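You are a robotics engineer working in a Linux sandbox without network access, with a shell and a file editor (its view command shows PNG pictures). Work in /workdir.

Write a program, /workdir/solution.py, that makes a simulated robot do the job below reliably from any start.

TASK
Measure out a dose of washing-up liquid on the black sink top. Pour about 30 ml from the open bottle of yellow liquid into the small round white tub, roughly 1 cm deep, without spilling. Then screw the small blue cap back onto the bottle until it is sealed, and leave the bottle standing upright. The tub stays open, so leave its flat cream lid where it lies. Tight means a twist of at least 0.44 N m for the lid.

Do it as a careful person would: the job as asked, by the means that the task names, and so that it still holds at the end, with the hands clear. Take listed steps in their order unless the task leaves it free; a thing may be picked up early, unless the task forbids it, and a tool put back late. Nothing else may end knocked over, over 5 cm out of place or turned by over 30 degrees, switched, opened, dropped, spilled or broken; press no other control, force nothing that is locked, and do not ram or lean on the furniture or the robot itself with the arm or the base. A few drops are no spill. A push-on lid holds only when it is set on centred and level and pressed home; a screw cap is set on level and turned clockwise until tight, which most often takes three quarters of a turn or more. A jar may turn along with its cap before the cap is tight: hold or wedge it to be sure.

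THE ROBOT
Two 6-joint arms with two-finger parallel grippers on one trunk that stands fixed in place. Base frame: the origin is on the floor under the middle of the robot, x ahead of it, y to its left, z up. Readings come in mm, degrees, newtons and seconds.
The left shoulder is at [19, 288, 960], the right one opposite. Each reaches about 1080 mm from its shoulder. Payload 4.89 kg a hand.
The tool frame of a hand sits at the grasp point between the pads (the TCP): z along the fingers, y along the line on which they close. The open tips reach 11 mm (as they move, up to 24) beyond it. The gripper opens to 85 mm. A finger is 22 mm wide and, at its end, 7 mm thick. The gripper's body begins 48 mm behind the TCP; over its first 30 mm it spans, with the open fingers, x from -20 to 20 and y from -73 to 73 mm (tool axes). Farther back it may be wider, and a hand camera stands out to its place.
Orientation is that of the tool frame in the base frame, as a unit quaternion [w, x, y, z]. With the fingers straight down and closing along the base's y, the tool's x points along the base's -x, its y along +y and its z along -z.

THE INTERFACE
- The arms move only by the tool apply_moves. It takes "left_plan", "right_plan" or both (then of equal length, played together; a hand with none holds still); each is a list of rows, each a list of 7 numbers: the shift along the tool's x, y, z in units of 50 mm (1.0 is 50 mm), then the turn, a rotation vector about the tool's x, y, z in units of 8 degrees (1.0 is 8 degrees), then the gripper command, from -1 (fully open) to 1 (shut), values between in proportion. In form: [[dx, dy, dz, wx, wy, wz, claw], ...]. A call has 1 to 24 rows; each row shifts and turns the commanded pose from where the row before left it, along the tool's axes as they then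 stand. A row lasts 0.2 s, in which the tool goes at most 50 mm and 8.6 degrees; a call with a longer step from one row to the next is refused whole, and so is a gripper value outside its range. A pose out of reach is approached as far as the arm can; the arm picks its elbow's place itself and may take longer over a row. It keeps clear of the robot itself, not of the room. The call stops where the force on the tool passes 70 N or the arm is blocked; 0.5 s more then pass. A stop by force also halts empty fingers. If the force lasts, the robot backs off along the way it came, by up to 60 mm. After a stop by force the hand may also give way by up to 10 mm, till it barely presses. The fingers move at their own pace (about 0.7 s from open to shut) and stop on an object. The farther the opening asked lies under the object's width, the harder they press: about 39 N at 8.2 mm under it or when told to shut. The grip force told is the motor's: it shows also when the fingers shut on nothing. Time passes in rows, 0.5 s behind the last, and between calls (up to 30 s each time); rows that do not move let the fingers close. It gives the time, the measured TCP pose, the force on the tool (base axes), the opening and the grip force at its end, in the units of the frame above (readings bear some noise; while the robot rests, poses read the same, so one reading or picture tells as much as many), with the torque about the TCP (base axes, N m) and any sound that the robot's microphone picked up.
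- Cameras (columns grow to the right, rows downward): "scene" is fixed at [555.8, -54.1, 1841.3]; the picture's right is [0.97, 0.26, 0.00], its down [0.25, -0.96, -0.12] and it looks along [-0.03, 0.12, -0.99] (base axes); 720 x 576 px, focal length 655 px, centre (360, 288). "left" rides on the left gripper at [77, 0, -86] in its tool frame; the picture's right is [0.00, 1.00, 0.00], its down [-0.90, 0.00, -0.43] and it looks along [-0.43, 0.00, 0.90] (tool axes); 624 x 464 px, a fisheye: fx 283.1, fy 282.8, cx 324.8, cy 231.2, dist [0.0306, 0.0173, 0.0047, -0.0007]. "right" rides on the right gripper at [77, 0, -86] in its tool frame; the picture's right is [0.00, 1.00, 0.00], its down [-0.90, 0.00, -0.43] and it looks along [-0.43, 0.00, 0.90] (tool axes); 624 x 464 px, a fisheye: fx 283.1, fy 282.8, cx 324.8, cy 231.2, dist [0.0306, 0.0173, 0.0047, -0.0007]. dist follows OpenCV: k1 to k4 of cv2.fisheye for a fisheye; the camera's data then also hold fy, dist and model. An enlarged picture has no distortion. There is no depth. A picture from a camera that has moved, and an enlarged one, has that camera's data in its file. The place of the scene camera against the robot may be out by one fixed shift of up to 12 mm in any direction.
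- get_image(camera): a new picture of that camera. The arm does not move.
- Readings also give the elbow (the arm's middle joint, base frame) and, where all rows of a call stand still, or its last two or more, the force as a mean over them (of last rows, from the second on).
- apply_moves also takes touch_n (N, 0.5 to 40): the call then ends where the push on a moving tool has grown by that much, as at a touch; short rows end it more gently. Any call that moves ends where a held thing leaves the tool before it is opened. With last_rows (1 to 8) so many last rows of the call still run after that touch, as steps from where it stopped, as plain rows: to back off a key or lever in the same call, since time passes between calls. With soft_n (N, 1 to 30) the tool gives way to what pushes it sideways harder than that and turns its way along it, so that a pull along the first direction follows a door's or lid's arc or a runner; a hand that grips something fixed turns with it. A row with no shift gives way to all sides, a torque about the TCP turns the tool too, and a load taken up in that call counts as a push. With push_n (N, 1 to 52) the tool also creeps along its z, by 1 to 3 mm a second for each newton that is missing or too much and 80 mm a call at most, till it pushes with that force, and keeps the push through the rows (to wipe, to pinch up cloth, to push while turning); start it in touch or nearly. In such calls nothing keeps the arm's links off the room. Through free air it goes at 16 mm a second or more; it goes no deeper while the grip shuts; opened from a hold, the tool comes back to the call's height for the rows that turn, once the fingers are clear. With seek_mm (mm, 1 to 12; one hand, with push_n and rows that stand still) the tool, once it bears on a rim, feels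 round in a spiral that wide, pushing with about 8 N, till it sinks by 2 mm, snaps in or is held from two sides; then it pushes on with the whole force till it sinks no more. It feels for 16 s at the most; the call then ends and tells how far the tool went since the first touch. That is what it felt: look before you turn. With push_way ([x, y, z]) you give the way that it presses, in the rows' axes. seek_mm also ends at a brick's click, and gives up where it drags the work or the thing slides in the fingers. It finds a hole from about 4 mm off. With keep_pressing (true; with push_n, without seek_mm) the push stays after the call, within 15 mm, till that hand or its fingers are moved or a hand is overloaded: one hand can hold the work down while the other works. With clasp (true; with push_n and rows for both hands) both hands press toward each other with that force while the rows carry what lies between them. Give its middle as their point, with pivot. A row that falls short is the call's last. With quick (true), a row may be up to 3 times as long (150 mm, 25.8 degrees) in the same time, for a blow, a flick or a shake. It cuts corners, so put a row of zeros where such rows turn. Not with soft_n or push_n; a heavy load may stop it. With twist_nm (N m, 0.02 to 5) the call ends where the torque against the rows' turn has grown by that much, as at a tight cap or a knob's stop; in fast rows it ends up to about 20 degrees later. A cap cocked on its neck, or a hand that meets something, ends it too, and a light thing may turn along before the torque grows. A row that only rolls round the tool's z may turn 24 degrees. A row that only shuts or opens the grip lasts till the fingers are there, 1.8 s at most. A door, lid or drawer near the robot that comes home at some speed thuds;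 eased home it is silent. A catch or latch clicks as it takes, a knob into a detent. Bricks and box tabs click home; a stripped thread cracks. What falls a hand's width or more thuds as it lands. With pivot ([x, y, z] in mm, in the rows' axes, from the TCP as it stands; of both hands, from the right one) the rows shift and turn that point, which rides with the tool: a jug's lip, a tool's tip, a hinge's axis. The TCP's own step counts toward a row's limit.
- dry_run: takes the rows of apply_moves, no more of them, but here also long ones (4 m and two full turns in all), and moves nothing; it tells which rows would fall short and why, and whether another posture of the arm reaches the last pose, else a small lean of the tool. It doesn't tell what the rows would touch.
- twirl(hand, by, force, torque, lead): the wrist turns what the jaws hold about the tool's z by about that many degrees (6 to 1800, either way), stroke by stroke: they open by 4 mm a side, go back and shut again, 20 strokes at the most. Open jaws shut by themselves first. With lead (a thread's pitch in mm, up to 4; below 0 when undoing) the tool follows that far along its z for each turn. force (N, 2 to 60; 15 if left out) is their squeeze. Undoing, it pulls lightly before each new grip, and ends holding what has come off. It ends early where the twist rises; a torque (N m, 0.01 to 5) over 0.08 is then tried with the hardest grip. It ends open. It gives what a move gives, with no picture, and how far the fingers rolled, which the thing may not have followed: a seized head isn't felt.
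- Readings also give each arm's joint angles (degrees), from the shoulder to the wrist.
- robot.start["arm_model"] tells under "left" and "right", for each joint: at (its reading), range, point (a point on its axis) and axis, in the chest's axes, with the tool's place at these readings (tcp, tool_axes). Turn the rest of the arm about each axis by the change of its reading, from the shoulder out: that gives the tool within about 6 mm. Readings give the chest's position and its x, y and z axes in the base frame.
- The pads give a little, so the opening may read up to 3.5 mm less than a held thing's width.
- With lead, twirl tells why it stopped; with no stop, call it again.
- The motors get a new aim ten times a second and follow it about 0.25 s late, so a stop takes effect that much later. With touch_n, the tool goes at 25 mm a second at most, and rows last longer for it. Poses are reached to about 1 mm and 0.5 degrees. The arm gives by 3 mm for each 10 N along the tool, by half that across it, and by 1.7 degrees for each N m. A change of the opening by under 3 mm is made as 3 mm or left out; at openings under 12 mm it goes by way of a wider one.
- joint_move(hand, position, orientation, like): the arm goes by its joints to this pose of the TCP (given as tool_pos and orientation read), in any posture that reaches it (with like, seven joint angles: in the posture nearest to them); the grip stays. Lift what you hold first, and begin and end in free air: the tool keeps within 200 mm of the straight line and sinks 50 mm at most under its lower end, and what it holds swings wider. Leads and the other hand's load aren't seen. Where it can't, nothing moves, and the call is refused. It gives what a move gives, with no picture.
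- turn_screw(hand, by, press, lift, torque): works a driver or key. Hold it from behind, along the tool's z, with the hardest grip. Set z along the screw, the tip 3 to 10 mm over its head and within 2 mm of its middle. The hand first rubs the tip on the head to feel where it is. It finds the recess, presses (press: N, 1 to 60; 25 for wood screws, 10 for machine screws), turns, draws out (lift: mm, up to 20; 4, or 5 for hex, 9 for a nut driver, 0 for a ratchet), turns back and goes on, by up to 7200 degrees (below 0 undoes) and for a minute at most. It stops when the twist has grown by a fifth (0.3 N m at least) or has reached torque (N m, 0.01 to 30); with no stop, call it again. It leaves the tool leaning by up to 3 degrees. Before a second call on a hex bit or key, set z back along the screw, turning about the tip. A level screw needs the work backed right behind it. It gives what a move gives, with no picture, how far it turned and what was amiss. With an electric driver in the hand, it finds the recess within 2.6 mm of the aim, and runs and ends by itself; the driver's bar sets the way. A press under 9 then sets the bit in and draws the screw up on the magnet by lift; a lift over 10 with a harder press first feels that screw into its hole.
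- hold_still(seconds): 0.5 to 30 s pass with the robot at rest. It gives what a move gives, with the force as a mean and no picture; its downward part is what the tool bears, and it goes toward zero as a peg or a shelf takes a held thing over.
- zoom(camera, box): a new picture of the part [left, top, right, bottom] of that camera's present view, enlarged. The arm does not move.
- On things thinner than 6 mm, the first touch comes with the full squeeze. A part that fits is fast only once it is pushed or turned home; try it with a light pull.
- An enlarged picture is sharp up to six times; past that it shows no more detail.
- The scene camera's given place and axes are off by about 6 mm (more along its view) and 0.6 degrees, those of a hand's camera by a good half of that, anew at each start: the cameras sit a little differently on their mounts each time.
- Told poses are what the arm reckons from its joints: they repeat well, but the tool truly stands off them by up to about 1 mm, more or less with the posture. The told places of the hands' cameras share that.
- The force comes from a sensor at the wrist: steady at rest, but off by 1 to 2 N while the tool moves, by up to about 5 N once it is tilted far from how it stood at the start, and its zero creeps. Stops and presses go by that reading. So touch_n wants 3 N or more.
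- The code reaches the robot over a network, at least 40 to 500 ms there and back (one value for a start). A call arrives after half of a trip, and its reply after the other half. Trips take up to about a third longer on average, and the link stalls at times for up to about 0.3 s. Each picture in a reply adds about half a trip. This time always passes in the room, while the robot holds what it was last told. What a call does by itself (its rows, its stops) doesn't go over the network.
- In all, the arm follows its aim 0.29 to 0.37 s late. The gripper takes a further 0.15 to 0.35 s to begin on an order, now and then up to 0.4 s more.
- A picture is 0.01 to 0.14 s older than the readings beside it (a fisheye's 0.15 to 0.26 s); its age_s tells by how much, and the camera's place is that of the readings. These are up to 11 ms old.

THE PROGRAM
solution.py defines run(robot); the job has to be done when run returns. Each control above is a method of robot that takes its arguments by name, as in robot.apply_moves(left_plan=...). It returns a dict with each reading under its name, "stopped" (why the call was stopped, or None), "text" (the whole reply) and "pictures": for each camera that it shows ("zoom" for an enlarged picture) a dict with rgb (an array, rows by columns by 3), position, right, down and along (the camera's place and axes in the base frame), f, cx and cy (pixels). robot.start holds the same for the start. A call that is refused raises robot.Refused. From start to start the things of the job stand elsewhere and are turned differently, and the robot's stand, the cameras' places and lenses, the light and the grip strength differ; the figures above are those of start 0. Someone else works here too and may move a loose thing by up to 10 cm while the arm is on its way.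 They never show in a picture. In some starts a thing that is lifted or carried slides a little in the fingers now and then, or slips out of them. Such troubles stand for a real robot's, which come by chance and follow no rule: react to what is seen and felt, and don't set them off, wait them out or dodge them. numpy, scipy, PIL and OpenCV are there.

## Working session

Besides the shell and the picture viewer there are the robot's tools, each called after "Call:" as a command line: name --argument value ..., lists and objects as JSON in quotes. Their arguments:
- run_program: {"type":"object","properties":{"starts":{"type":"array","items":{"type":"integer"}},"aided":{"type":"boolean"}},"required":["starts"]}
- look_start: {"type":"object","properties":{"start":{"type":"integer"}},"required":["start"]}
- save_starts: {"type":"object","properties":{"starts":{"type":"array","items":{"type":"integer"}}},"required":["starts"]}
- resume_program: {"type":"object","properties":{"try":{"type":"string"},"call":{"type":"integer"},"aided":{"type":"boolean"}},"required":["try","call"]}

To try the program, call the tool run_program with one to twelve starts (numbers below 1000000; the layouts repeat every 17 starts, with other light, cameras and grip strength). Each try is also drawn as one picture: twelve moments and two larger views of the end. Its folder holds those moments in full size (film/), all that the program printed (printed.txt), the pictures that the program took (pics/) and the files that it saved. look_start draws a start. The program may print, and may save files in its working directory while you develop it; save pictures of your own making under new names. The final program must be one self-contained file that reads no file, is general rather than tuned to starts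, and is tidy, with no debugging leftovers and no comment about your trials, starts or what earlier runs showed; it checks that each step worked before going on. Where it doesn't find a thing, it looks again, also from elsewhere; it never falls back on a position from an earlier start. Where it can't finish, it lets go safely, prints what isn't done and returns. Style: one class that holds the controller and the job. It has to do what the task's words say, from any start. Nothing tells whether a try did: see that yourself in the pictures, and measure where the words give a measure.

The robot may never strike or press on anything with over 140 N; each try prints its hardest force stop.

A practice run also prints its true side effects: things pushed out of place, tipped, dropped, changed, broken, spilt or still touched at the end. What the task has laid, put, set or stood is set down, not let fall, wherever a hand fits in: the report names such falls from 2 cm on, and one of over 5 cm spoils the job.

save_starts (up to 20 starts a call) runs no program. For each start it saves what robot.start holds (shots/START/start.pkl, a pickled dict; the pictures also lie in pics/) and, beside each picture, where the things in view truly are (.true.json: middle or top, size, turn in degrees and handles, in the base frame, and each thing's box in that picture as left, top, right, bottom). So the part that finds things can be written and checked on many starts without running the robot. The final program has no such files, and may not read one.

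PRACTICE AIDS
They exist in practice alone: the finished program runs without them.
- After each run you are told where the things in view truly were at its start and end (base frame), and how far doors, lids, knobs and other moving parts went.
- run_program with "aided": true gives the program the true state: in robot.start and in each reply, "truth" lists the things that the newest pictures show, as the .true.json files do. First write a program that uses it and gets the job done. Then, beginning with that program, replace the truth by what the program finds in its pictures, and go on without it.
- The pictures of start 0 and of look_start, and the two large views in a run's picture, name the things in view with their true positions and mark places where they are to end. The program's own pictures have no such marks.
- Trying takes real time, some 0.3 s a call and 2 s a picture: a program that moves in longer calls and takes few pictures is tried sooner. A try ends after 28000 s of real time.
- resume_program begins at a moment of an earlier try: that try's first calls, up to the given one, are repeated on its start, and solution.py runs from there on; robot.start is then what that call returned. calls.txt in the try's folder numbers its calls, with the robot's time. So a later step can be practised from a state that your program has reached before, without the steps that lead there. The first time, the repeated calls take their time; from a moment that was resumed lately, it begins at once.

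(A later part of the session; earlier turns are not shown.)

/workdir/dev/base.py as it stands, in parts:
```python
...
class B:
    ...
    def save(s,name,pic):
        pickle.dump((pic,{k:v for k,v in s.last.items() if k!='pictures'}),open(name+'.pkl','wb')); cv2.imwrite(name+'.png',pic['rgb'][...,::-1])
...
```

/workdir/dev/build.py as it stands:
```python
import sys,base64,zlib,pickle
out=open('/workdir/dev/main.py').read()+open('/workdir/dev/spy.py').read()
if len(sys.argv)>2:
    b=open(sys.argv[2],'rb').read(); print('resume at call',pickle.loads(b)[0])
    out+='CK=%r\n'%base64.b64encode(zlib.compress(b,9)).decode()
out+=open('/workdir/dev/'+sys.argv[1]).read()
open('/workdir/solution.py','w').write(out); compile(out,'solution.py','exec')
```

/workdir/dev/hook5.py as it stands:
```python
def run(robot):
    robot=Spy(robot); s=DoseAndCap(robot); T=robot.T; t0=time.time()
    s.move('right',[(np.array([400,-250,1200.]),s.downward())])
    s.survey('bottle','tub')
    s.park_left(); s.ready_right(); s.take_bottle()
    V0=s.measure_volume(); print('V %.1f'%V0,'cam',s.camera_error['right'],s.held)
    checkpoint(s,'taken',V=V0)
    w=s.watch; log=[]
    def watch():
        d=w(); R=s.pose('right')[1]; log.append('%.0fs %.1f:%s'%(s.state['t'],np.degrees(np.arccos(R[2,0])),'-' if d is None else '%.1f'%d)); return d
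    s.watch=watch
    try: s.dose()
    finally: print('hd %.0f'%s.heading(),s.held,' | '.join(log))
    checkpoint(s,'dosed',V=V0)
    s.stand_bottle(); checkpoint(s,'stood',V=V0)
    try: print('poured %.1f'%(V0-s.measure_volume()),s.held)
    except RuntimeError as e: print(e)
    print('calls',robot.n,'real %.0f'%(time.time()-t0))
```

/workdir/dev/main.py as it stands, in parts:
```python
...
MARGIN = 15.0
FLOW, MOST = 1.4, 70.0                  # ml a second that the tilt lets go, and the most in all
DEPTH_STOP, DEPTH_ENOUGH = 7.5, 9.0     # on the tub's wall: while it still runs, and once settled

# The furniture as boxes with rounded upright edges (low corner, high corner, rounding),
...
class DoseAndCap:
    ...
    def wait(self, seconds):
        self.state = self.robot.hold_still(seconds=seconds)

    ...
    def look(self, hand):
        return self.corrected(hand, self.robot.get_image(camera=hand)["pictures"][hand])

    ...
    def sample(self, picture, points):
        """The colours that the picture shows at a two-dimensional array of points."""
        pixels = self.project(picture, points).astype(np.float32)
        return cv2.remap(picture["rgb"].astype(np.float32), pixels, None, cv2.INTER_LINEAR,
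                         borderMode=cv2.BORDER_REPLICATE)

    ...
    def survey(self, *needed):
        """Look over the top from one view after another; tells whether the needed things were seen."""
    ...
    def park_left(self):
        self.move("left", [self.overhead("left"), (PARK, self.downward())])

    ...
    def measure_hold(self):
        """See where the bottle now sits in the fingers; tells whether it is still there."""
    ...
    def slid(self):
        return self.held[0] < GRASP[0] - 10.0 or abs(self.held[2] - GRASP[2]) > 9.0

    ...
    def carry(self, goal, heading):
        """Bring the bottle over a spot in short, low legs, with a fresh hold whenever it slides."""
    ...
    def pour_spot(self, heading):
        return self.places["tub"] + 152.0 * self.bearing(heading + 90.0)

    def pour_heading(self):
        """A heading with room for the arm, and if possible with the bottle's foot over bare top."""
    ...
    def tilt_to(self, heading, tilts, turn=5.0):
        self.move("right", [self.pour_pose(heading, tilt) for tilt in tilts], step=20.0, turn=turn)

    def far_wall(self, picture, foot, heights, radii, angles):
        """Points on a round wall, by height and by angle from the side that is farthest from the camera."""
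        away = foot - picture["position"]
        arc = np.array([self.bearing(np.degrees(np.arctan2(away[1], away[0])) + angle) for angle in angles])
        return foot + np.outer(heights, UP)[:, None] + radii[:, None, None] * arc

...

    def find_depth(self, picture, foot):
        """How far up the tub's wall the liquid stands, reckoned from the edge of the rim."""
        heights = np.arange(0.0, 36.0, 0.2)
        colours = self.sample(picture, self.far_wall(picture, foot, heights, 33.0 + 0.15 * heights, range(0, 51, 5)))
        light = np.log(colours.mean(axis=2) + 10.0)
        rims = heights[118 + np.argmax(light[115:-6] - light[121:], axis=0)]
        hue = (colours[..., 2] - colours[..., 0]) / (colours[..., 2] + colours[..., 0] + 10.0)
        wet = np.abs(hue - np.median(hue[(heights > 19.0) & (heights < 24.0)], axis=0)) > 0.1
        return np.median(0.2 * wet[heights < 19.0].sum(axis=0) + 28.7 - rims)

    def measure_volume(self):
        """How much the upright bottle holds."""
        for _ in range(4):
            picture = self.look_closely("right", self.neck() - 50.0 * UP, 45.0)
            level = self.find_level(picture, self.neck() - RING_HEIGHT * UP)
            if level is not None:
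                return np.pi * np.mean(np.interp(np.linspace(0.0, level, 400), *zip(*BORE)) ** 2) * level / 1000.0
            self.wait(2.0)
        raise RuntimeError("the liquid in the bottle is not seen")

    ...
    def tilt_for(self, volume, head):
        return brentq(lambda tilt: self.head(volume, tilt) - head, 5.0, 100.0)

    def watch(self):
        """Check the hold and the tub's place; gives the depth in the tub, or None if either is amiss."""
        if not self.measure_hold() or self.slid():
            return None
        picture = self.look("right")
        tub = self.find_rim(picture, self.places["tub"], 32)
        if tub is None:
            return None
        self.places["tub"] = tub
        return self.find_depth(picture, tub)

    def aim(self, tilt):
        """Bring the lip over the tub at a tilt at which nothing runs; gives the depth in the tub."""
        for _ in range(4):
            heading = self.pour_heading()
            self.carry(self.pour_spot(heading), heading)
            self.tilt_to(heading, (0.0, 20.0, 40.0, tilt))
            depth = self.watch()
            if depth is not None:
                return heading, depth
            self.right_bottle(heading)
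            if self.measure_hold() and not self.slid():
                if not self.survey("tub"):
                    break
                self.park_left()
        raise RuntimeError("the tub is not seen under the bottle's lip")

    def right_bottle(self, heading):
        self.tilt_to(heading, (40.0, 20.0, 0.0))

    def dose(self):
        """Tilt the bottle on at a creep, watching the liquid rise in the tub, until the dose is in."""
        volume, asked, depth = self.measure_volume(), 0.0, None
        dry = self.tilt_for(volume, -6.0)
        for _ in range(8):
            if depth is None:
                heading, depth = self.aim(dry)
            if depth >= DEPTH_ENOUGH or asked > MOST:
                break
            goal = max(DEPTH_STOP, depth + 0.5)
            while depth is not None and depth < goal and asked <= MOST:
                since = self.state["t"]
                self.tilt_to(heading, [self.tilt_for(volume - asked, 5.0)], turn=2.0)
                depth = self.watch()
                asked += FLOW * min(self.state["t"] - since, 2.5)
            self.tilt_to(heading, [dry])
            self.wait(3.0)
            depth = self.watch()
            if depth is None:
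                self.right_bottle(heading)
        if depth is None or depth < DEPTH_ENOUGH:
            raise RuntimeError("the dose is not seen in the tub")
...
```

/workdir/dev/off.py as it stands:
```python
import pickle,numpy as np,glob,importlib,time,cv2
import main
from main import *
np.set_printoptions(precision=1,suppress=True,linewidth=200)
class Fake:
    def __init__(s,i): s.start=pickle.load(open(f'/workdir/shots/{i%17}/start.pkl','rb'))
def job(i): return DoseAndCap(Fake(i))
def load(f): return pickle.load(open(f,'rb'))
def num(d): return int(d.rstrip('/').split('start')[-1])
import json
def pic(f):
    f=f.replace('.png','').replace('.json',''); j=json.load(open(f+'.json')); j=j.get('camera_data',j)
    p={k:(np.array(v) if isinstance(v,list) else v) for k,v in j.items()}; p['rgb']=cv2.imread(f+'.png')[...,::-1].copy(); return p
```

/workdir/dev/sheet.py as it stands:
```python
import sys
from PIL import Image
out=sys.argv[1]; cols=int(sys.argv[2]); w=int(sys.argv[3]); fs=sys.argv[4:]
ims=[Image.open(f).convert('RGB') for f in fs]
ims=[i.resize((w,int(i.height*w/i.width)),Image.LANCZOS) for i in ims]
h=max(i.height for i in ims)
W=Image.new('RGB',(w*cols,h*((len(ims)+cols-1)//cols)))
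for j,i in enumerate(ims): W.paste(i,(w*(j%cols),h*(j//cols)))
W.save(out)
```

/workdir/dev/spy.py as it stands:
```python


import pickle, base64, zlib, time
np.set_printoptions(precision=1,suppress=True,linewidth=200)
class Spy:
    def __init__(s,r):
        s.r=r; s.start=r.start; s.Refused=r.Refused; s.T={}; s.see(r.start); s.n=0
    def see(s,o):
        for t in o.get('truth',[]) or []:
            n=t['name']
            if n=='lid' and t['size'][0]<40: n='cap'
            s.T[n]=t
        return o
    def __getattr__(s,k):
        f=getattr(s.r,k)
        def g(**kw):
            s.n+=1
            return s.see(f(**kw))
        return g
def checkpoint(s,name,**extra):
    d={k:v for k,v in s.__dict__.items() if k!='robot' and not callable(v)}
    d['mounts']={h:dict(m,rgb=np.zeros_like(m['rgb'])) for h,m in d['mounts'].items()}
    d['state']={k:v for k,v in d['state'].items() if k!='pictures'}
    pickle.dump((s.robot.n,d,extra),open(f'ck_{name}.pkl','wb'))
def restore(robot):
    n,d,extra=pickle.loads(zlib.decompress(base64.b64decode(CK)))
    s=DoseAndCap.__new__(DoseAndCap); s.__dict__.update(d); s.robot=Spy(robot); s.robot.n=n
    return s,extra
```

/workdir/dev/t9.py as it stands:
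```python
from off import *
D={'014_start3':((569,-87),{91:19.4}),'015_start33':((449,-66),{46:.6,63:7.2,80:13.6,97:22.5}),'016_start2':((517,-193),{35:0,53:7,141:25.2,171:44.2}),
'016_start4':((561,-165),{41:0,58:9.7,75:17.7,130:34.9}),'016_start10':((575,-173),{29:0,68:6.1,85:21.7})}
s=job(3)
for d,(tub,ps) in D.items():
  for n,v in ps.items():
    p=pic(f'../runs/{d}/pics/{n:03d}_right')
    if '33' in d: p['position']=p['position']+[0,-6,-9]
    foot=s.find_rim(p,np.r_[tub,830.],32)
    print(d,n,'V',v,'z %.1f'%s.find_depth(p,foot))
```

View /workdir/pics/a.png

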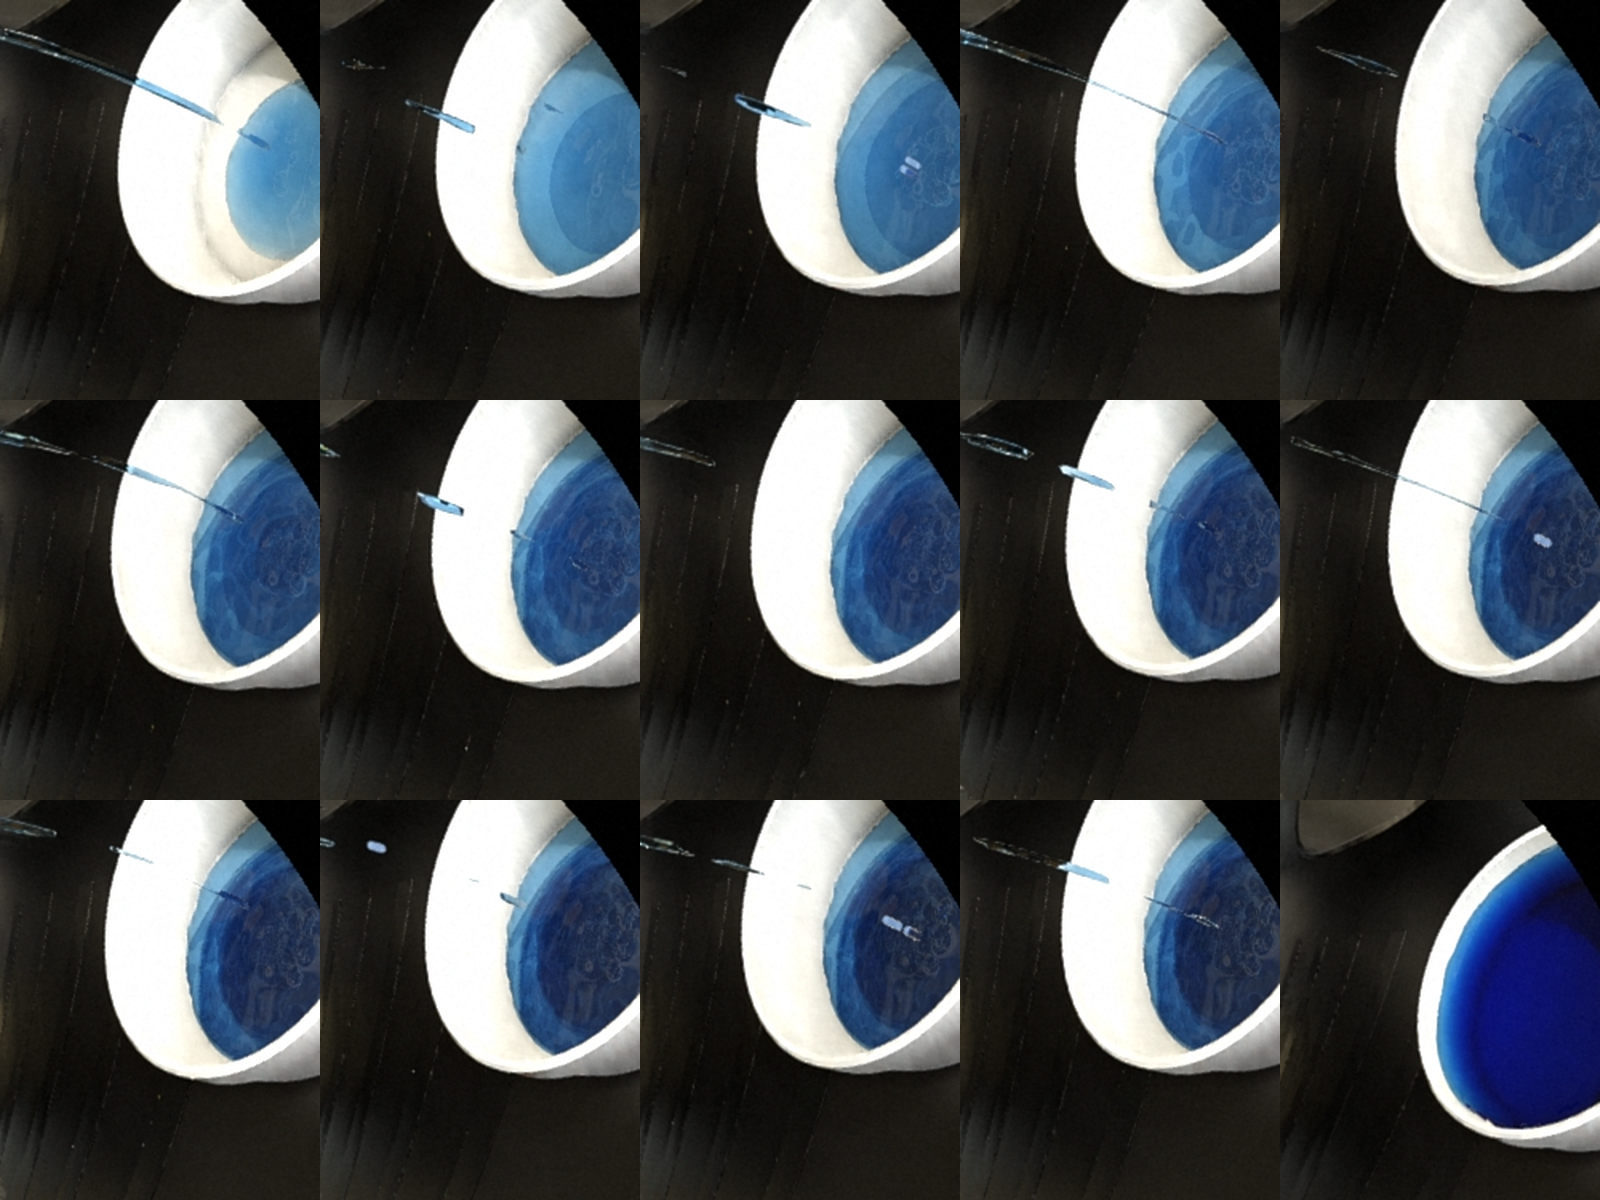

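```bash
cd /workdir/dev; python - <<'E'
s=open('main.py').read()
def rep(a,b):
    global s
    assert s.count(a)>=1,a
    s=s.replace(a,b)
i=s.index('    def find_depth(self'); j=s.index('    def measure_volume')
s=s[:i]+'''    def find_dose(self, picture, foot):
        """How much lies in the tub, from how far under the rim the liquid meets the far wall."""
        heights = np.arange(0.0, 36.0, 0.2)
        colours = self.sample(picture, self.far_wall(picture, foot, heights, 33.0 + 0.15 * heights, range(0, 51, 5)))
        light = np.log(colours.mean(axis=2) + 10.0)
        rims = heights[118 + np.argmax(light[115:-6] - light[121:], axis=0)]
        hue = (colours[..., 2] - colours[..., 0]) / (colours[..., 2] + colours[..., 0] + 10.0)
        wet = np.abs(hue - np.median(hue[(heights > 22.0) & (heights < 26.0)], axis=0)) > 0.1
        return TUB_AREA * np.median(0.2 * wet[heights < 24.0].sum(axis=0) + 26.7 - rims)

'''+s[j:]
rep('return self.find_depth(picture, tub)','return self.find_dose(picture, tub)')
rep("gives the depth in the tub, or None","gives what lies in the tub, or None")
i=s.index('    def aim(self')
s=s[:i]+'''    def aim(self, tilt):
        """Bring the lip over the tub at a tilt at which nothing runs; gives the heading and the dose so far."""
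        for _ in range(4):
            heading = self.pour_heading()
            self.carry(self.pour_spot(heading), heading)
            self.tilt_to(heading, (0.0, 20.0, 40.0, tilt))
            poured = self.watch()
            if poured is not None:
                return heading, poured
            self.right_bottle(heading)
            if self.measure_hold() and not self.slid():
                if not self.survey("tub"):
                    break
                self.park_left()
        raise RuntimeError("the tub is not seen under the bottle's lip")

    def right_bottle(self, heading):
        self.tilt_to(heading, (40.0, 20.0, 0.0))

    def dose(self):
        """Pour in portions, letting the liquid settle in the tub and measuring it after each."""
        volume, asked = self.measure_volume(), 0.0
        dry = self.tilt_for(volume, -5.0)
        heading, poured = self.aim(dry)
        while poured < DOSE - 3.0:
            portion = min(DOSE - poured, 11.0)
            asked += portion
            if asked > 2.5 * DOSE:
                raise RuntimeError("the dose is not seen in the tub")
            self.tilt_to(heading, [self.tilt_for(volume - asked, 4.5)], turn=2.0)
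            self.wait(portion / FLOW - 1.0)
            self.tilt_to(heading, [dry])
            self.wait(3.0)
            poured = self.watch()
            if poured is None:
                self.right_bottle(heading)
                heading, poured = self.aim(dry)
        self.right_bottle(heading)
        return poured
'''
rep('''FLOW, MOST = 1.4, 70.0                  # ml a second that the tilt lets go, and the most in all
DEPTH_STOP, DEPTH_ENOUGH = 7.5, 9.0     # on the tub's wall: while it still runs, and once settled
''','''DOSE, FLOW = 30.0, 1.6                  # the flow is that of a thin stream, in ml a second
TUB_AREA = 3.55                         # ml for each mm of depth
''')
open('main.py','w').write(s)
E
sed -i "s/'z %.1f'%s.find_depth/'ml %.1f'%s.find_dose/; s/^D={/D={'019_start14':((531,-127),{164:77.6}),/" t9.py; python t9.py | tr '\n' ';'; python build.py hook5.py
```

```text
019_start14 164 V 77.6 ml 70.6;014_start3 91 V 19.4 ml -6.0;015_start33 46 V 0.6 ml -6.7;015_start33 63 V 7.2 ml -5.3;015_start33 80 V 13.6 ml -1.8;015_start33 97 V 22.5 ml 20.9;016_start2 35 V 0 ml -8.9;016_start2 53 V 7 ml -3.9;016_start2 141 V 25.2 ml 25.2;016_start2 171 V 44.2 ml 47.2;016_start4 41 V 0 ml -6.7;016_start4 58 V 9.7 ml -6.0;016_start4 75 V 17.7 ml 17.4;016_start4 130 V 34.9 ml 42.2;016_start10 29 V 0 ml -6.7;016_start10 68 V 6.1 ml -3.9;016_start10 85 V 21.7 ml 22.4;
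```

Call:
run_program --starts '[14,5,11,33]' --aided true

```text
start 14: the program ran to its end; ended at 99 s after 65 calls; force stops 0; side effects: detergent is still touched; picture: runs/020_start14/film.png
truly, at the start (base frame, mm): detergent bottle middle [583.0, 44.0, 934.0], turned -155.0 degrees; food tub middle [531.0, -127.0, 844.0], turned 83.0 degrees; silicone spoon middle [550.0, 398.0, 965.0], turned -90.0 degrees; air fryer timer dial middle [748.0, 297.0, 1066.0], turned to 0.0 degrees (shut 0.0, open 270.0); silicone spoon middle [503.0, 445.0, 966.0], turned 180.0 degrees; air fryer temperature dial middle [748.0, 387.0, 1066.0], turned to 0.0 degrees (shut 0.0, open 270.0); silicone spoon middle [597.0, 445.0, 965.0], turned 0.0 degrees; silicone spoon middle [550.0, 490.0, 961.0], turned 89.0 degrees; squashed roll of baking paper middle [830.0, 390.0, 1176.0], turned -90.0 degrees; lid middle [570.0, 170.0, 838.0], turned -90.0 degrees; utensil pot middle [550.0, 445.0, 898.0], turned -90.0 degrees; white cloth middle [545.0, 599.0, 1264.0], its own corners [[448.0, 604.0, 955.0], [642.0, 595.0, 947.0], [653.0, 615.0, 1160.0], [446.0, 605.0, 1156.0]], 3% lying open; air fryer basket middle [804.0, 342.0, 922.0], slid to 0.0 (shut 0.0, open 145.0)
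truly, at the end (base frame, mm): detergent bottle middle [671.0, 27.0, 934.0], turned -156.0 degrees; food tub middle [531.0, -127.0, 844.0], turned 83.0 degrees; lid middle [770.0, -50.0, 835.0], turned -90.0 degrees; lid middle [570.0, 170.0, 838.0], turned -90.0 degrees; soap dispenser middle [920.0, 90.0, 898.0], turned -90.0 degrees; soap dispenser pump middle [920.0, 100.0, 988.0], slid to -0.0 (shut 0.0, open 13.0); sponge middle [928.0, -60.0, 850.0]; plastic tray middle [928.0, -100.0, 841.0], turned -90.0 degrees; air fryer timer dial middle [748.0, 297.0, 1066.0], turned to 0.0 degrees (shut 0.0, open 270.0); silicone spoon middle [503.0, 445.0, 966.0], turned 180.0 degrees; silicone spoon middle [550.0, 398.0, 965.0], turned -90.0 degrees; white cloth middle [545.0, 599.0, 1264.0], its own corners [[448.0, 604.0, 955.0], [642.0, 595.0, 947.0], [653.0, 615.0, 1160.0], [446.0, 605.0, 1156.0]], 3% lying open; air fryer basket middle [804.0, 342.0, 922.0], slid to 0.0 (shut 0.0, open 145.0); silicone spoon middle [597.0, 445.0, 965.0], turned 0.0 degrees; silicone spoon middle [550.0, 490.0, 961.0], turned 89.0 degrees; air fryer temperature dial middle [748.0, 387.0, 1066.0], turned to 0.0 degrees (shut 0.0, open 270.0)
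truly, parts that move: air fryer timer dial turns from 0 (shut) to 270 (open) degrees: 0 at the start, 0 to 0 on the way, 0 at the end; air fryer temperature dial turns from 0 (shut) to 270 (open) degrees: 0 at the start, 0 to 0 on the way, 0 at the end; air fryer basket slides from 0 (shut) to 145 (open) mm: 0 at the start, 0 to 0 on the way, 0 at the end; kitchen tap lever turns from 0 (shut) to 90 (open) degrees: 0 at the start, 0 to 0 on the way, 0 at the end; soap dispenser pump slides from 0 (shut) to 13 (open) mm: -0 at the start, -0 to -0 on the way, -0 at the end
V 302.3 cam [-1.3 -0.9  0. ] [86.6  0.  -5.8]
hd -0 [86.2 -0.1 -5.6] 30s 76.3:-5.3 | 42s 76.2:-6.7 | 56s 76.4:12.4 | 69s 76.3:18.8 | 82s 76.4:28.8
poured 30.2 [86.4  0.  -5.5]
calls 65 real 459

start 5: the program ran to its end; ended at 120 s after 68 calls; force stops 0; side effects: detergent is still touched; picture: runs/020_start5/film.png
truly, at the start (base frame, mm): detergent bottle middle [632.0, 22.0, 934.0], turned 130.0 degrees; food tub middle [570.0, -122.0, 844.0], turned 93.0 degrees; air fryer timer dial middle [748.0, 347.0, 1066.0], turned to 0.0 degrees (shut 0.0, open 270.0); silicone spoon middle [550.0, 448.0, 965.0], turned -90.0 degrees; silicone spoon middle [503.0, 495.0, 966.0], turned 180.0 degrees; air fryer temperature dial middle [748.0, 437.0, 1066.0], turned to 0.0 degrees (shut 0.0, open 270.0); silicone spoon middle [597.0, 495.0, 965.0], turned 0.0 degrees; silicone spoon middle [550.0, 541.0, 961.0], turned 89.0 degrees; squashed roll of baking paper middle [830.0, 440.0, 1176.0], turned -90.0 degrees; lid middle [570.0, 220.0, 838.0], turned -90.0 degrees; white cloth middle [545.0, 649.0, 1264.0], its own corners [[448.0, 654.0, 955.0], [642.0, 645.0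, 947.0], [653.0, 666.0, 1160.0], [446.0, 656.0, 1156.0]], 3% lying open; utensil pot middle [550.0, 495.0, 898.0], turned -90.0 degrees; air fryer basket middle [804.0, 392.0, 922.0], slid to 0.0 (shut 0.0, open 145.0)
truly, at the end (base frame, mm): detergent bottle middle [664.0, 88.0, 934.0], turned 134.0 degrees; food tub middle [570.0, -122.0, 844.0], turned 93.0 degrees; lid middle [770.0, 0.0, 835.0], turned -90.0 degrees; lid middle [570.0, 220.0, 838.0], turned -90.0 degrees; soap dispenser pump middle [920.0, 0.0, 988.0], slid to -0.0 (shut 0.0, open 13.0); soap dispenser middle [920.0, -10.0, 898.0], turned -90.0 degrees; air fryer timer dial middle [748.0, 347.0, 1066.0], turned to 0.0 degrees (shut 0.0, open 270.0); silicone spoon middle [550.0, 448.0, 965.0], turned -90.0 degrees; air fryer basket middle [804.0, 392.0, 922.0], slid to 0.0 (shut 0.0, open 145.0); silicone spoon middle [503.0, 495.0, 966.0], turned 180.0 degrees; sponge middle [928.0, -160.0, 850.0]; silicone spoon middle [597.0, 495.0, 965.0], turned 0.0 degrees; white cloth middle [545.0, 649.0, 1264.0], its own corners [[448.0, 654.0, 955.0], [642.0, 645.0, 947.0], [653.0, 666.0, 1160.0], [446.0, 656.0, 1156.0]], 3% lying open; air fryer temperature dial middle [748.0, 437.0, 1066.0], turned to 0.0 degrees (shut 0.0, open 270.0); silicone spoon middle [550.0, 541.0, 961.0], turned 89.0 degrees; plastic tray middle [928.0, -200.0, 841.0], turned -90.0 degrees
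truly, parts that move: air fryer timer dial turns from 0 (shut) to 270 (open) degrees: 0 at the start, 0 to 0 on the way, 0 at the end; air fryer temperature dial turns from 0 (shut) to 270 (open) degrees: 0 at the start, 0 to 0 on the way, 0 at the end; air fryer basket slides from 0 (shut) to 145 (open) mm: 0 at the start, 0 to 0 on the way, 0 at the end; kitchen tap lever turns from 0 (shut) to 90 (open) degrees: 0 at the start, 0 to 0 on the way, 0 at the end; soap dispenser pump slides from 0 (shut) to 13 (open) mm: -0 at the start, -0 to -0 on the way, -0 at the end
V 395.9 cam [-4.8  0.7  0. ] [86.   0.  -6.1]
hd 10 [85.4 -0.9 -3.9] 49s 57.5:-6.7 | 65s 57.5:10.3 | 82s 57.5:18.1 | 98s 57.4:28.8
poured 30.5 [86.5  0.  -5.2]
calls 68 real 549

start 11: the program ran to its end; ended at 102 s after 65 calls; force stops 0; side effects: detergent is still touched; picture: runs/020_start11/film.png
truly, at the start (base frame, mm): detergent bottle middle [659.0, 57.0, 934.0], turned -169.0 degrees; food tub middle [573.0, -57.0, 844.0], turned 35.0 degrees; silicone spoon middle [600.0, 398.0, 965.0], turned -90.0 degrees; silicone spoon middle [553.0, 445.0, 966.0], turned 180.0 degrees; white cloth middle [595.0, 599.0, 1264.0], its own corners [[498.0, 604.0, 955.0], [692.0, 595.0, 947.0], [703.0, 615.0, 1160.0], [496.0, 605.0, 1156.0]], 3% lying open; silicone spoon middle [647.0, 445.0, 965.0], turned 0.0 degrees; air fryer timer dial middle [798.0, 297.0, 1066.0], turned to 0.0 degrees (shut 0.0, open 270.0); silicone spoon middle [600.0, 490.0, 961.0], turned 89.0 degrees; air fryer temperature dial middle [798.0, 387.0, 1066.0], turned to 0.0 degrees (shut 0.0, open 270.0); squashed roll of baking paper middle [880.0, 390.0, 1176.0], turned -90.0 degrees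; utensil pot middle [600.0, 445.0, 898.0], turned -90.0 degrees; lid middle [620.0, 170.0, 838.0], turned -90.0 degrees
truly, at the end (base frame, mm): detergent bottle middle [722.0, 33.0, 934.0], turned -165.0 degrees; food tub middle [573.0, -57.0, 844.0], turned 35.0 degrees; lid middle [820.0, -50.0, 835.0], turned -90.0 degrees; lid middle [620.0, 170.0, 838.0], turned -90.0 degrees; soap dispenser pump middle [970.0, -50.0, 988.0], slid to -0.0 (shut 0.0, open 13.0); soap dispenser middle [970.0, -60.0, 898.0], turned -90.0 degrees; air fryer timer dial middle [798.0, 297.0, 1066.0], turned to 0.0 degrees (shut 0.0, open 270.0); air fryer basket middle [854.0, 342.0, 922.0], slid to 0.0 (shut 0.0, open 145.0); silicone spoon middle [553.0, 445.0, 966.0], turned 180.0 degrees; silicone spoon middle [600.0, 398.0, 965.0], turned -90.0 degrees; white cloth middle [595.0, 599.0, 1264.0], its own corners [[498.0, 604.0, 955.0], [692.0, 595.0, 947.0], [703.0, 615.0, 1160.0], [496.0, 605.0, 1156.0]], 3% lying open; sponge middle [978.0, -210.0, 850.0]; air fryer temperature dial middle [798.0, 387.0, 1066.0], turned to 0.0 degrees (shut 0.0, open 270.0); silicone spoon middle [600.0, 490.0, 961.0], turned 89.0 degrees; silicone spoon middle [647.0, 445.0, 965.0], turned 0.0 degrees; plastic tray middle [978.0, -250.0, 841.0], turned -90.0 degrees
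truly, parts that move: air fryer timer dial turns from 0 (shut) to 270 (open) degrees: 0 at the start, 0 to 0 on the way, 0 at the end; air fryer temperature dial turns from 0 (shut) to 270 (open) degrees: 0 at the start, 0 to 0 on the way, 0 at the end; soap dispenser pump slides from 0 (shut) to 13 (open) mm: -0 at the start, -0 to -0 on the way, -0 at the end; air fryer basket slides from 0 (shut) to 145 (open) mm: 0 at the start, 0 to 0 on the way, 0 at the end; kitchen tap lever turns from 0 (shut) to 90 (open) degrees: 0 at the start, 0 to 0 on the way, 0 at the end
V 352.2 cam [-1.9  2.7  0. ] [86.4  0.  -5.2]
hd -0 [79.7 -0.8 -8.1] 31s 70.3:-5.3 | 44s 70.7:0.4 | 58s 70.9:11.7 | 71s 70.7:20.2 | 84s 70.7:29.5
poured 28.3 [85.8  0.  -5.6]
calls 65 real 504

start 33: the program crashed; ended at 113 s after 64 calls; force stops 0; side effects: detergent tipped; detergent is still touched; picture: runs/020_start33/film.png
truly, at the start (base frame, mm): detergent bottle middle [606.0, 82.0, 934.0], turned 153.0 degrees; food tub middle [465.0, -69.0, 844.0], turned -126.0 degrees; air fryer timer dial middle [698.0, 347.0, 1066.0], turned to 0.0 degrees (shut 0.0, open 270.0); silicone spoon middle [500.0, 448.0, 965.0], turned -90.0 degrees; air fryer temperature dial middle [698.0, 437.0, 1066.0], turned to 0.0 degrees (shut 0.0, open 270.0); silicone spoon middle [453.0, 495.0, 966.0], turned 180.0 degrees; silicone spoon middle [547.0, 495.0, 965.0], turned 0.0 degrees; white cloth middle [495.0, 649.0, 1264.0], its own corners [[398.0, 654.0, 955.0], [592.0, 645.0, 947.0], [604.0, 666.0, 1160.0], [396.0, 655.0, 1156.0]], 3% lying open; squashed roll of baking paper middle [780.0, 440.0, 1176.0], turned -90.0 degrees; silicone spoon middle [500.0, 540.0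, 961.0], turned 89.0 degrees; utensil pot middle [500.0, 495.0, 898.0], turned -90.0 degrees; lid middle [520.0, 220.0, 838.0], turned -90.0 degrees; air fryer basket middle [754.0, 392.0, 922.0], slid to 0.0 (shut 0.0, open 145.0); kitchen tap lever middle [850.0, -219.0, 1029.0], turned to 0.0 degrees (shut 0.0, open 90.0)
truly, at the end (base frame, mm): detergent bottle middle [465.0, 38.0, 920.0], turned 166.0 degrees; food tub middle [465.0, -69.0, 844.0], turned -126.0 degrees; lid middle [520.0, 220.0, 838.0], turned -90.0 degrees; lid middle [720.0, 0.0, 835.0], turned -90.0 degrees; silicone spoon middle [500.0, 448.0, 965.0], turned -90.0 degrees; silicone spoon middle [453.0, 495.0, 966.0], turned 180.0 degrees; air fryer timer dial middle [698.0, 347.0, 1066.0], turned to 0.0 degrees (shut 0.0, open 270.0); silicone spoon middle [547.0, 495.0, 965.0], turned 0.0 degrees; white cloth middle [495.0, 649.0, 1264.0], its own corners [[398.0, 654.0, 955.0], [592.0, 645.0, 947.0], [604.0, 666.0, 1160.0], [396.0, 655.0, 1156.0]], 3% lying open; air fryer temperature dial middle [698.0, 437.0, 1066.0], turned to 0.0 degrees (shut 0.0, open 270.0); silicone spoon middle [500.0, 540.0, 961.0], turned 89.0 degrees; utensil pot middle [500.0, 495.0, 898.0], turned -90.0 degrees; squashed roll of baking paper middle [780.0, 440.0, 1176.0], turned -90.0 degrees; soap dispenser middle [870.0, 19.0, 898.0], turned -90.0 degrees; soap dispenser pump middle [870.0, 29.0, 988.0], slid to -0.0 (shut 0.0, open 13.0)
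truly, parts that move: air fryer timer dial turns from 0 (shut) to 270 (open) degrees: 0 at the start, 0 to 0 on the way, 0 at the end; air fryer temperature dial turns from 0 (shut) to 270 (open) degrees: 0 at the start, 0 to 0 on the way, 0 at the end; air fryer basket slides from 0 (shut) to 145 (open) mm: 0 at the start, 0 to 0 on the way, 0 at the end; kitchen tap lever turns from 0 (shut) to 90 (open) degrees: 0 at the start, 0 to 0 on the way, 0 at the end; soap dispenser pump slides from 0 (shut) to 13 (open) mm: -0 at the start, -0 to -0 on the way, -0 at the end
V 286.9 cam [-10.1   3.2   0. ] [85.9  0.  -6.3]
hd 0 [84.9 -0.2 -8.1] 33s 77.1:-6.0 | 46s 77.4:-5.3 | 60s 77.7:-4.6 | 73s 77.4:-4.6 | 86s 77.5:-4.6 | 100s 77.8:-5.3 | 113s 77.8:-4.6
Traceback (most recent call last):
  File "solution.py", line 845, in run
    try: s.dose()
         ~~~~~~^^
  File "solution.py", line 795, in dose
    raise RuntimeError("the dose is not seen in the tub")
RuntimeError: the dose is not seen in the tub
```

```bash
cd /workdir/runs; python - <<'E'
import glob
from PIL import Image
fs=sorted(glob.glob('020_start33/pics/*right.png'))[1:]+sorted(glob.glob('020_start14/pics/*right.png'))[2:5]
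W=Image.new('RGB',(320*5,400*2))
for j,f in enumerate(fs[:15]): W.paste(Image.open(f).crop((424,0,624,250)).resize((320,400),Image.LANCZOS),(320*(j%5),400*(j//5)))
W.save('/workdir/pics/a.png'); print([f[-13:-10] for f in fs])
E
```

```text
['033', '041', '049', '057', '065', '073', '081', '037', '045', '053']
```

View /workdir/pics/a.png

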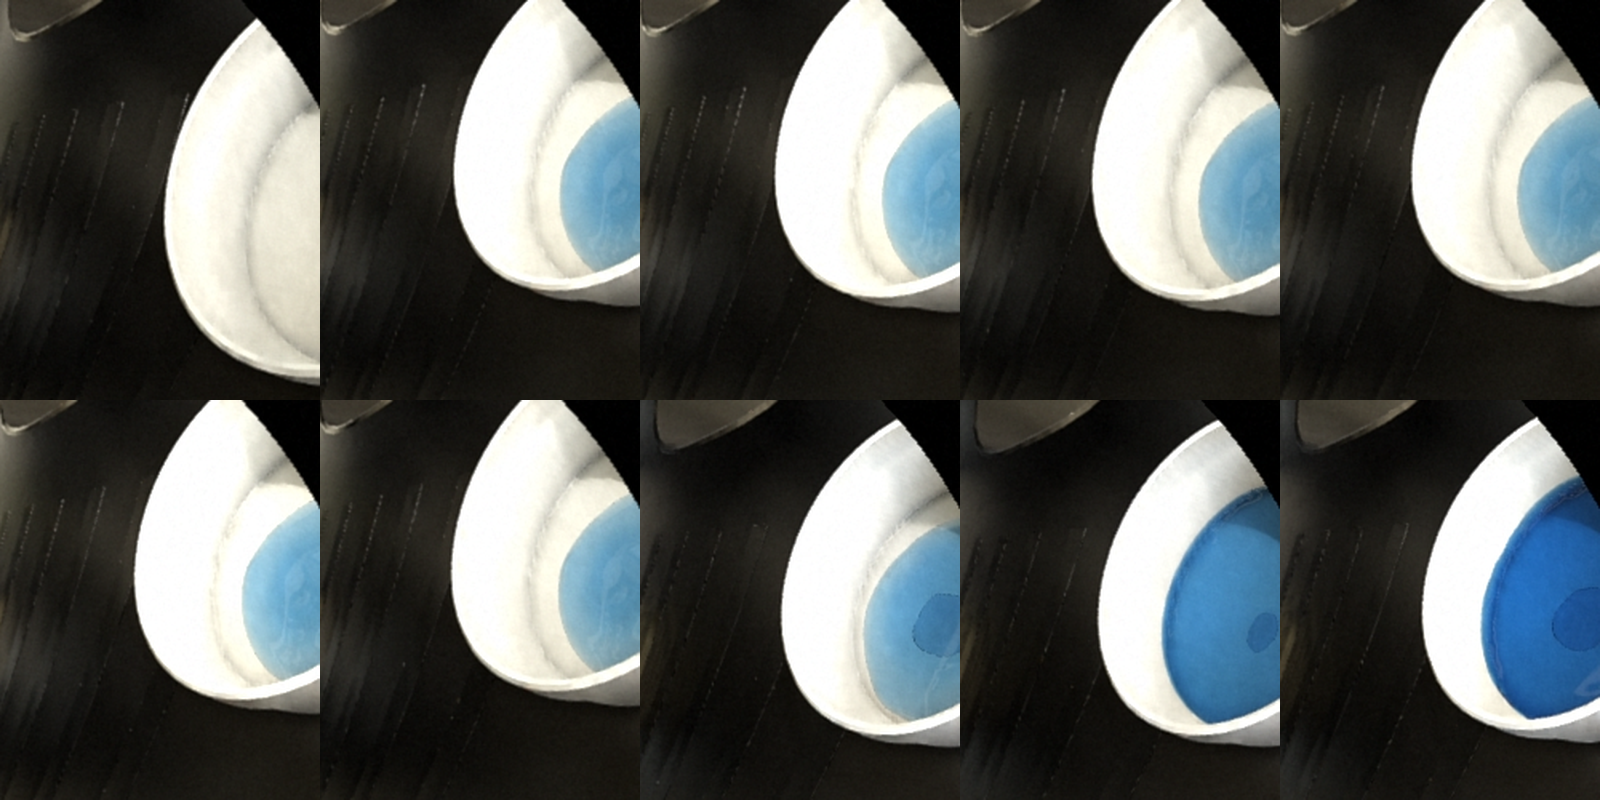

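```bash
cd /workdir/runs; python /workdir/dev/sheet.py /workdir/pics/a.png 4 400 $(ls 020_start33/pics/*right.png | tail -7) $(ls 020_start14/pics/*right.png | tail -4) $(ls 020_start33/film/* | tail -4|head -1); tail -22 020_start33/calls.txt | tr '\n' ';'
```

```text
43 69.5 s apply_moves;44 73.0 s hold_still;45 73.1 s zoom;46 73.2 s get_image;47 75.0 s apply_moves;48 81.4 s hold_still;49 82.8 s apply_moves;50 86.3 s hold_still;51 86.4 s zoom;52 86.5 s get_image;53 88.3 s apply_moves;54 94.8 s hold_still;55 96.1 s apply_moves;56 99.7 s hold_still;57 99.7 s zoom;58 99.8 s get_image;59 101.6 s apply_moves;60 108.1 s hold_still;61 109.4 s apply_moves;62 113.0 s hold_still;63 113.0 s zoom;64 113.1 s get_image;
```

View /workdir/pics/a.png

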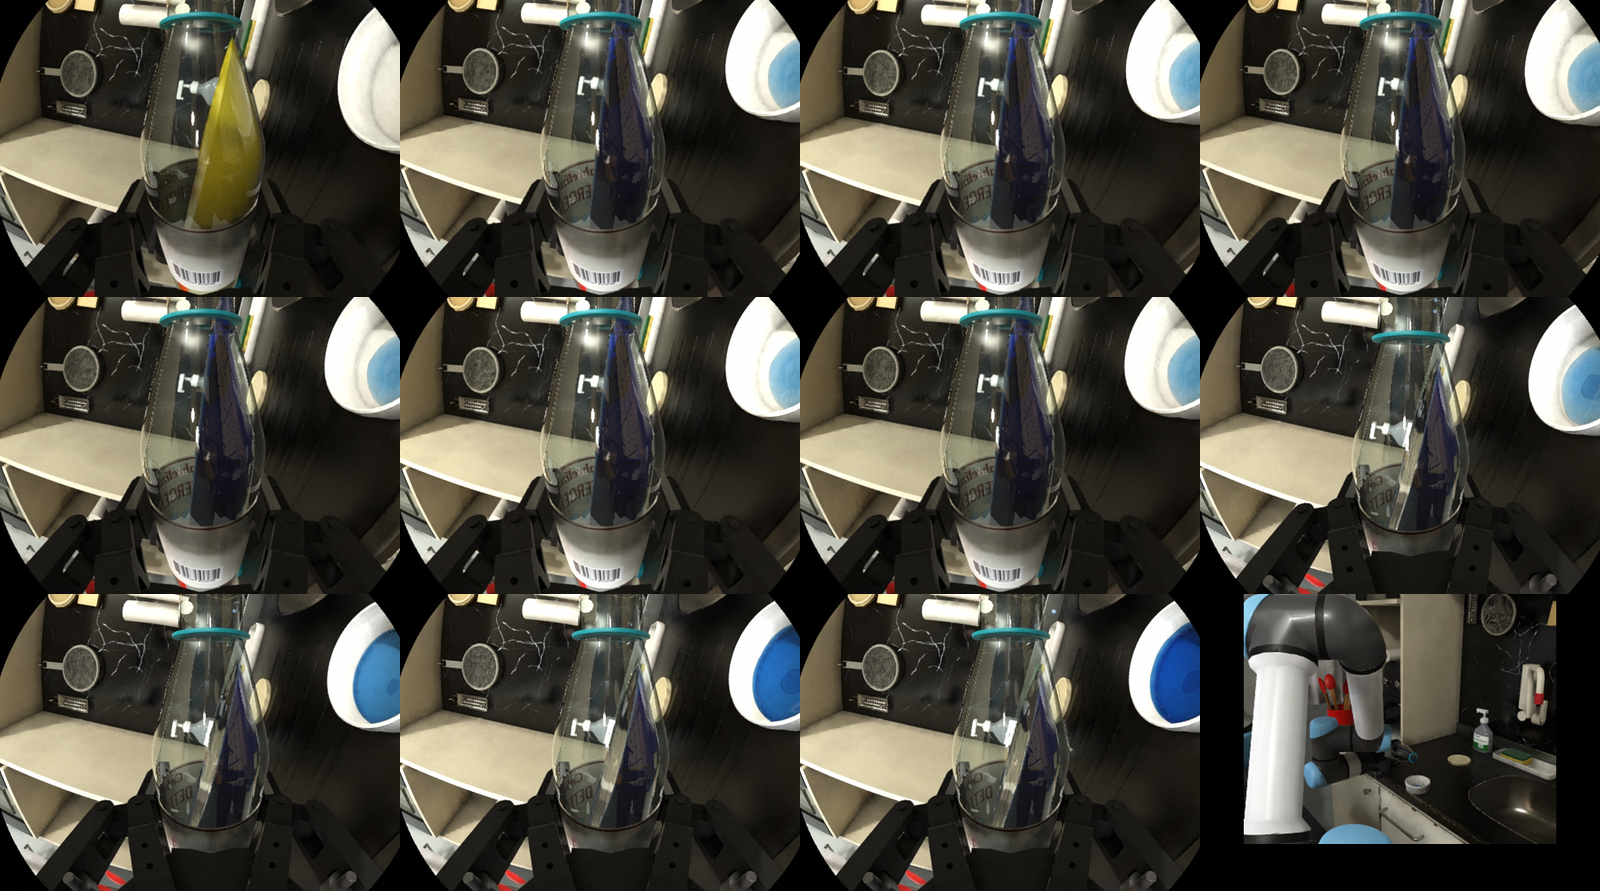

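View /workdir/runs/020_start33/film.png

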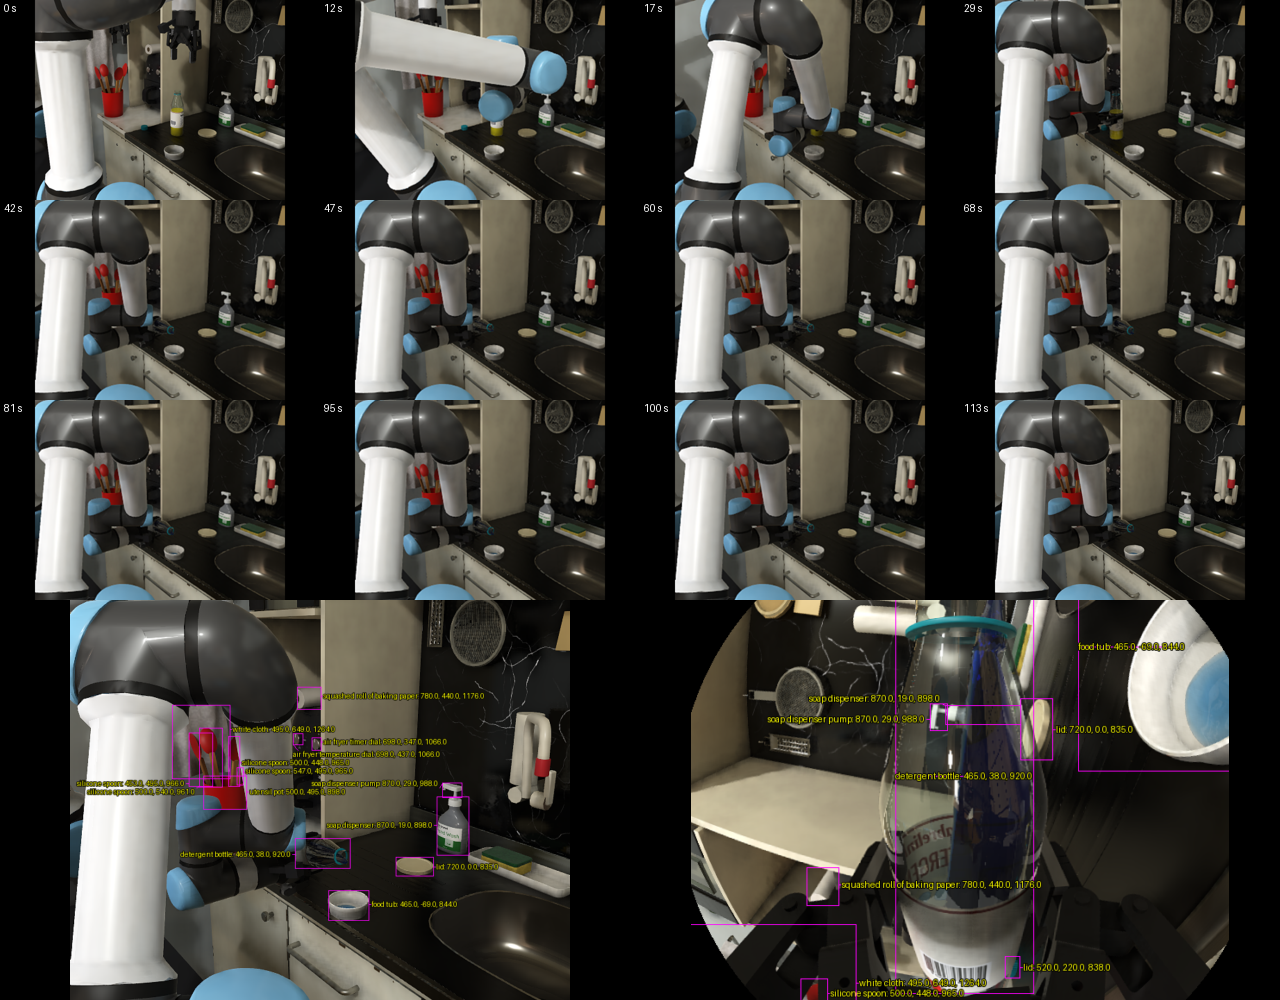

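```bash
cd /workdir/dev; python - <<'E'
from off import *
n,d,x=load('../runs/020_start33/ck_taken.pkl')
d['held']=np.array([84.9,-0.2,-8.1]); d['places']['tub']=np.array([449.,-66,830])
pickle.dump((64,d,x),open('../runs/020_start33/ck_end.pkl','wb'))
E
cat > hook3.py <<'E'
def run(robot):
    s,x=restore(robot); robot=s.robot; s.wait(0.5); h=0; t0=time.time()
    for t in (74,70,66,60,50):
        s.tilt_to(h,(t,)); s.wait(1); s.look('right'); print(t,'real %.0f'%(time.time()-t0))
    s.tilt_to(h,(77,)); s.wait(1); s.look('right'); print(t,'real %.0f'%(time.time()-t0))
    s.tilt_to(h,(83.5,),turn=2); s.wait(4); s.look('right'); print(t,'real %.0f'%(time.time()-t0))
    s.tilt_to(h,(70,)); s.wait(3); print(s.watch(),'real %.0f'%(time.time()-t0))
E
python build.py hook3.py ../runs/020_start33/ck_end.pkl
```

```text
resume at call 64
```

Call:
resume_program --try "020_start33" --call 64

```text
start 33: the program ran to its end; ended at 144 s after 26 calls; force stops 0; side effects: detergent tipped; detergent is still touched; picture: runs/021_start33/film.png
truly, at the start (base frame, mm): detergent bottle middle [606.0, 82.0, 934.0], turned 153.0 degrees; food tub middle [465.0, -69.0, 844.0], turned -126.0 degrees; air fryer timer dial middle [698.0, 347.0, 1066.0], turned to 0.0 degrees (shut 0.0, open 270.0); silicone spoon middle [500.0, 448.0, 965.0], turned -90.0 degrees; air fryer temperature dial middle [698.0, 437.0, 1066.0], turned to 0.0 degrees (shut 0.0, open 270.0); silicone spoon middle [453.0, 495.0, 966.0], turned 180.0 degrees; silicone spoon middle [547.0, 495.0, 965.0], turned 0.0 degrees; white cloth middle [495.0, 649.0, 1264.0], its own corners [[398.0, 654.0, 955.0], [592.0, 645.0, 947.0], [604.0, 666.0, 1160.0], [396.0, 655.0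, 1156.0]], 3% lying open; squashed roll of baking paper middle [780.0, 440.0, 1176.0], turned -90.0 degrees; silicone spoon middle [500.0, 540.0, 961.0], turned 89.0 degrees; utensil pot middle [500.0, 495.0, 898.0], turned -90.0 degrees; lid middle [520.0, 220.0, 838.0], turned -90.0 degrees; air fryer basket middle [754.0, 392.0, 922.0], slid to 0.0 (shut 0.0, open 145.0); kitchen tap lever middle [850.0, -219.0, 1029.0], turned to 0.0 degrees (shut 0.0, open 90.0)
truly, at the end (base frame, mm): detergent bottle middle [464.0, 39.0, 921.0], turned 159.0 degrees; food tub middle [465.0, -69.0, 844.0], turned -126.0 degrees; lid middle [520.0, 220.0, 838.0], turned -90.0 degrees; lid middle [720.0, 0.0, 835.0], turned -90.0 degrees; silicone spoon middle [500.0, 448.0, 965.0], turned -90.0 degrees; silicone spoon middle [453.0, 495.0, 966.0], turned 180.0 degrees; air fryer timer dial middle [698.0, 347.0, 1066.0], turned to 0.0 degrees (shut 0.0, open 270.0); silicone spoon middle [547.0, 495.0, 965.0], turned 0.0 degrees; white cloth middle [495.0, 649.0, 1264.0], its own corners [[398.0, 654.0, 955.0], [592.0, 645.0, 947.0], [604.0, 666.0, 1160.0], [396.0, 655.0, 1156.0]], 3% lying open; air fryer temperature dial middle [698.0, 437.0, 1066.0], turned to 0.0 degrees (shut 0.0, open 270.0); silicone spoon middle [500.0, 540.0, 961.0], turned 89.0 degrees; utensil pot middle [500.0, 495.0, 898.0], turned -90.0 degrees; squashed roll of baking paper middle [780.0, 440.0, 1176.0], turned -90.0 degrees; soap dispenser middle [870.0, 19.0, 898.0], turned -90.0 degrees; soap dispenser pump middle [870.0, 29.0, 988.0], slid to -0.0 (shut 0.0, open 13.0)
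truly, parts that move: air fryer timer dial turns from 0 (shut) to 270 (open) degrees: 0 at the start, 0 to 0 on the way, 0 at the end; air fryer temperature dial turns from 0 (shut) to 270 (open) degrees: 0 at the start, 0 to 0 on the way, 0 at the end; air fryer basket slides from 0 (shut) to 145 (open) mm: 0 at the start, 0 to 0 on the way, 0 at the end; kitchen tap lever turns from 0 (shut) to 90 (open) degrees: 0 at the start, 0 to 0 on the way, 0 at the end; soap dispenser pump slides from 0 (shut) to 13 (open) mm: -0 at the start, -0 to -0 on the way, -0 at the end
74 real 39
70 real 63
66 real 73
60 real 82
50 real 92
50 real 103
50 real 188
1.0650000000000024 real 229
```

```bash
cd /workdir/runs; python /workdir/dev/sheet.py /workdir/pics/a.png 4 400 $(ls 021_start33/pics/*right.png | tail -8)
```

```text
(no output)
```

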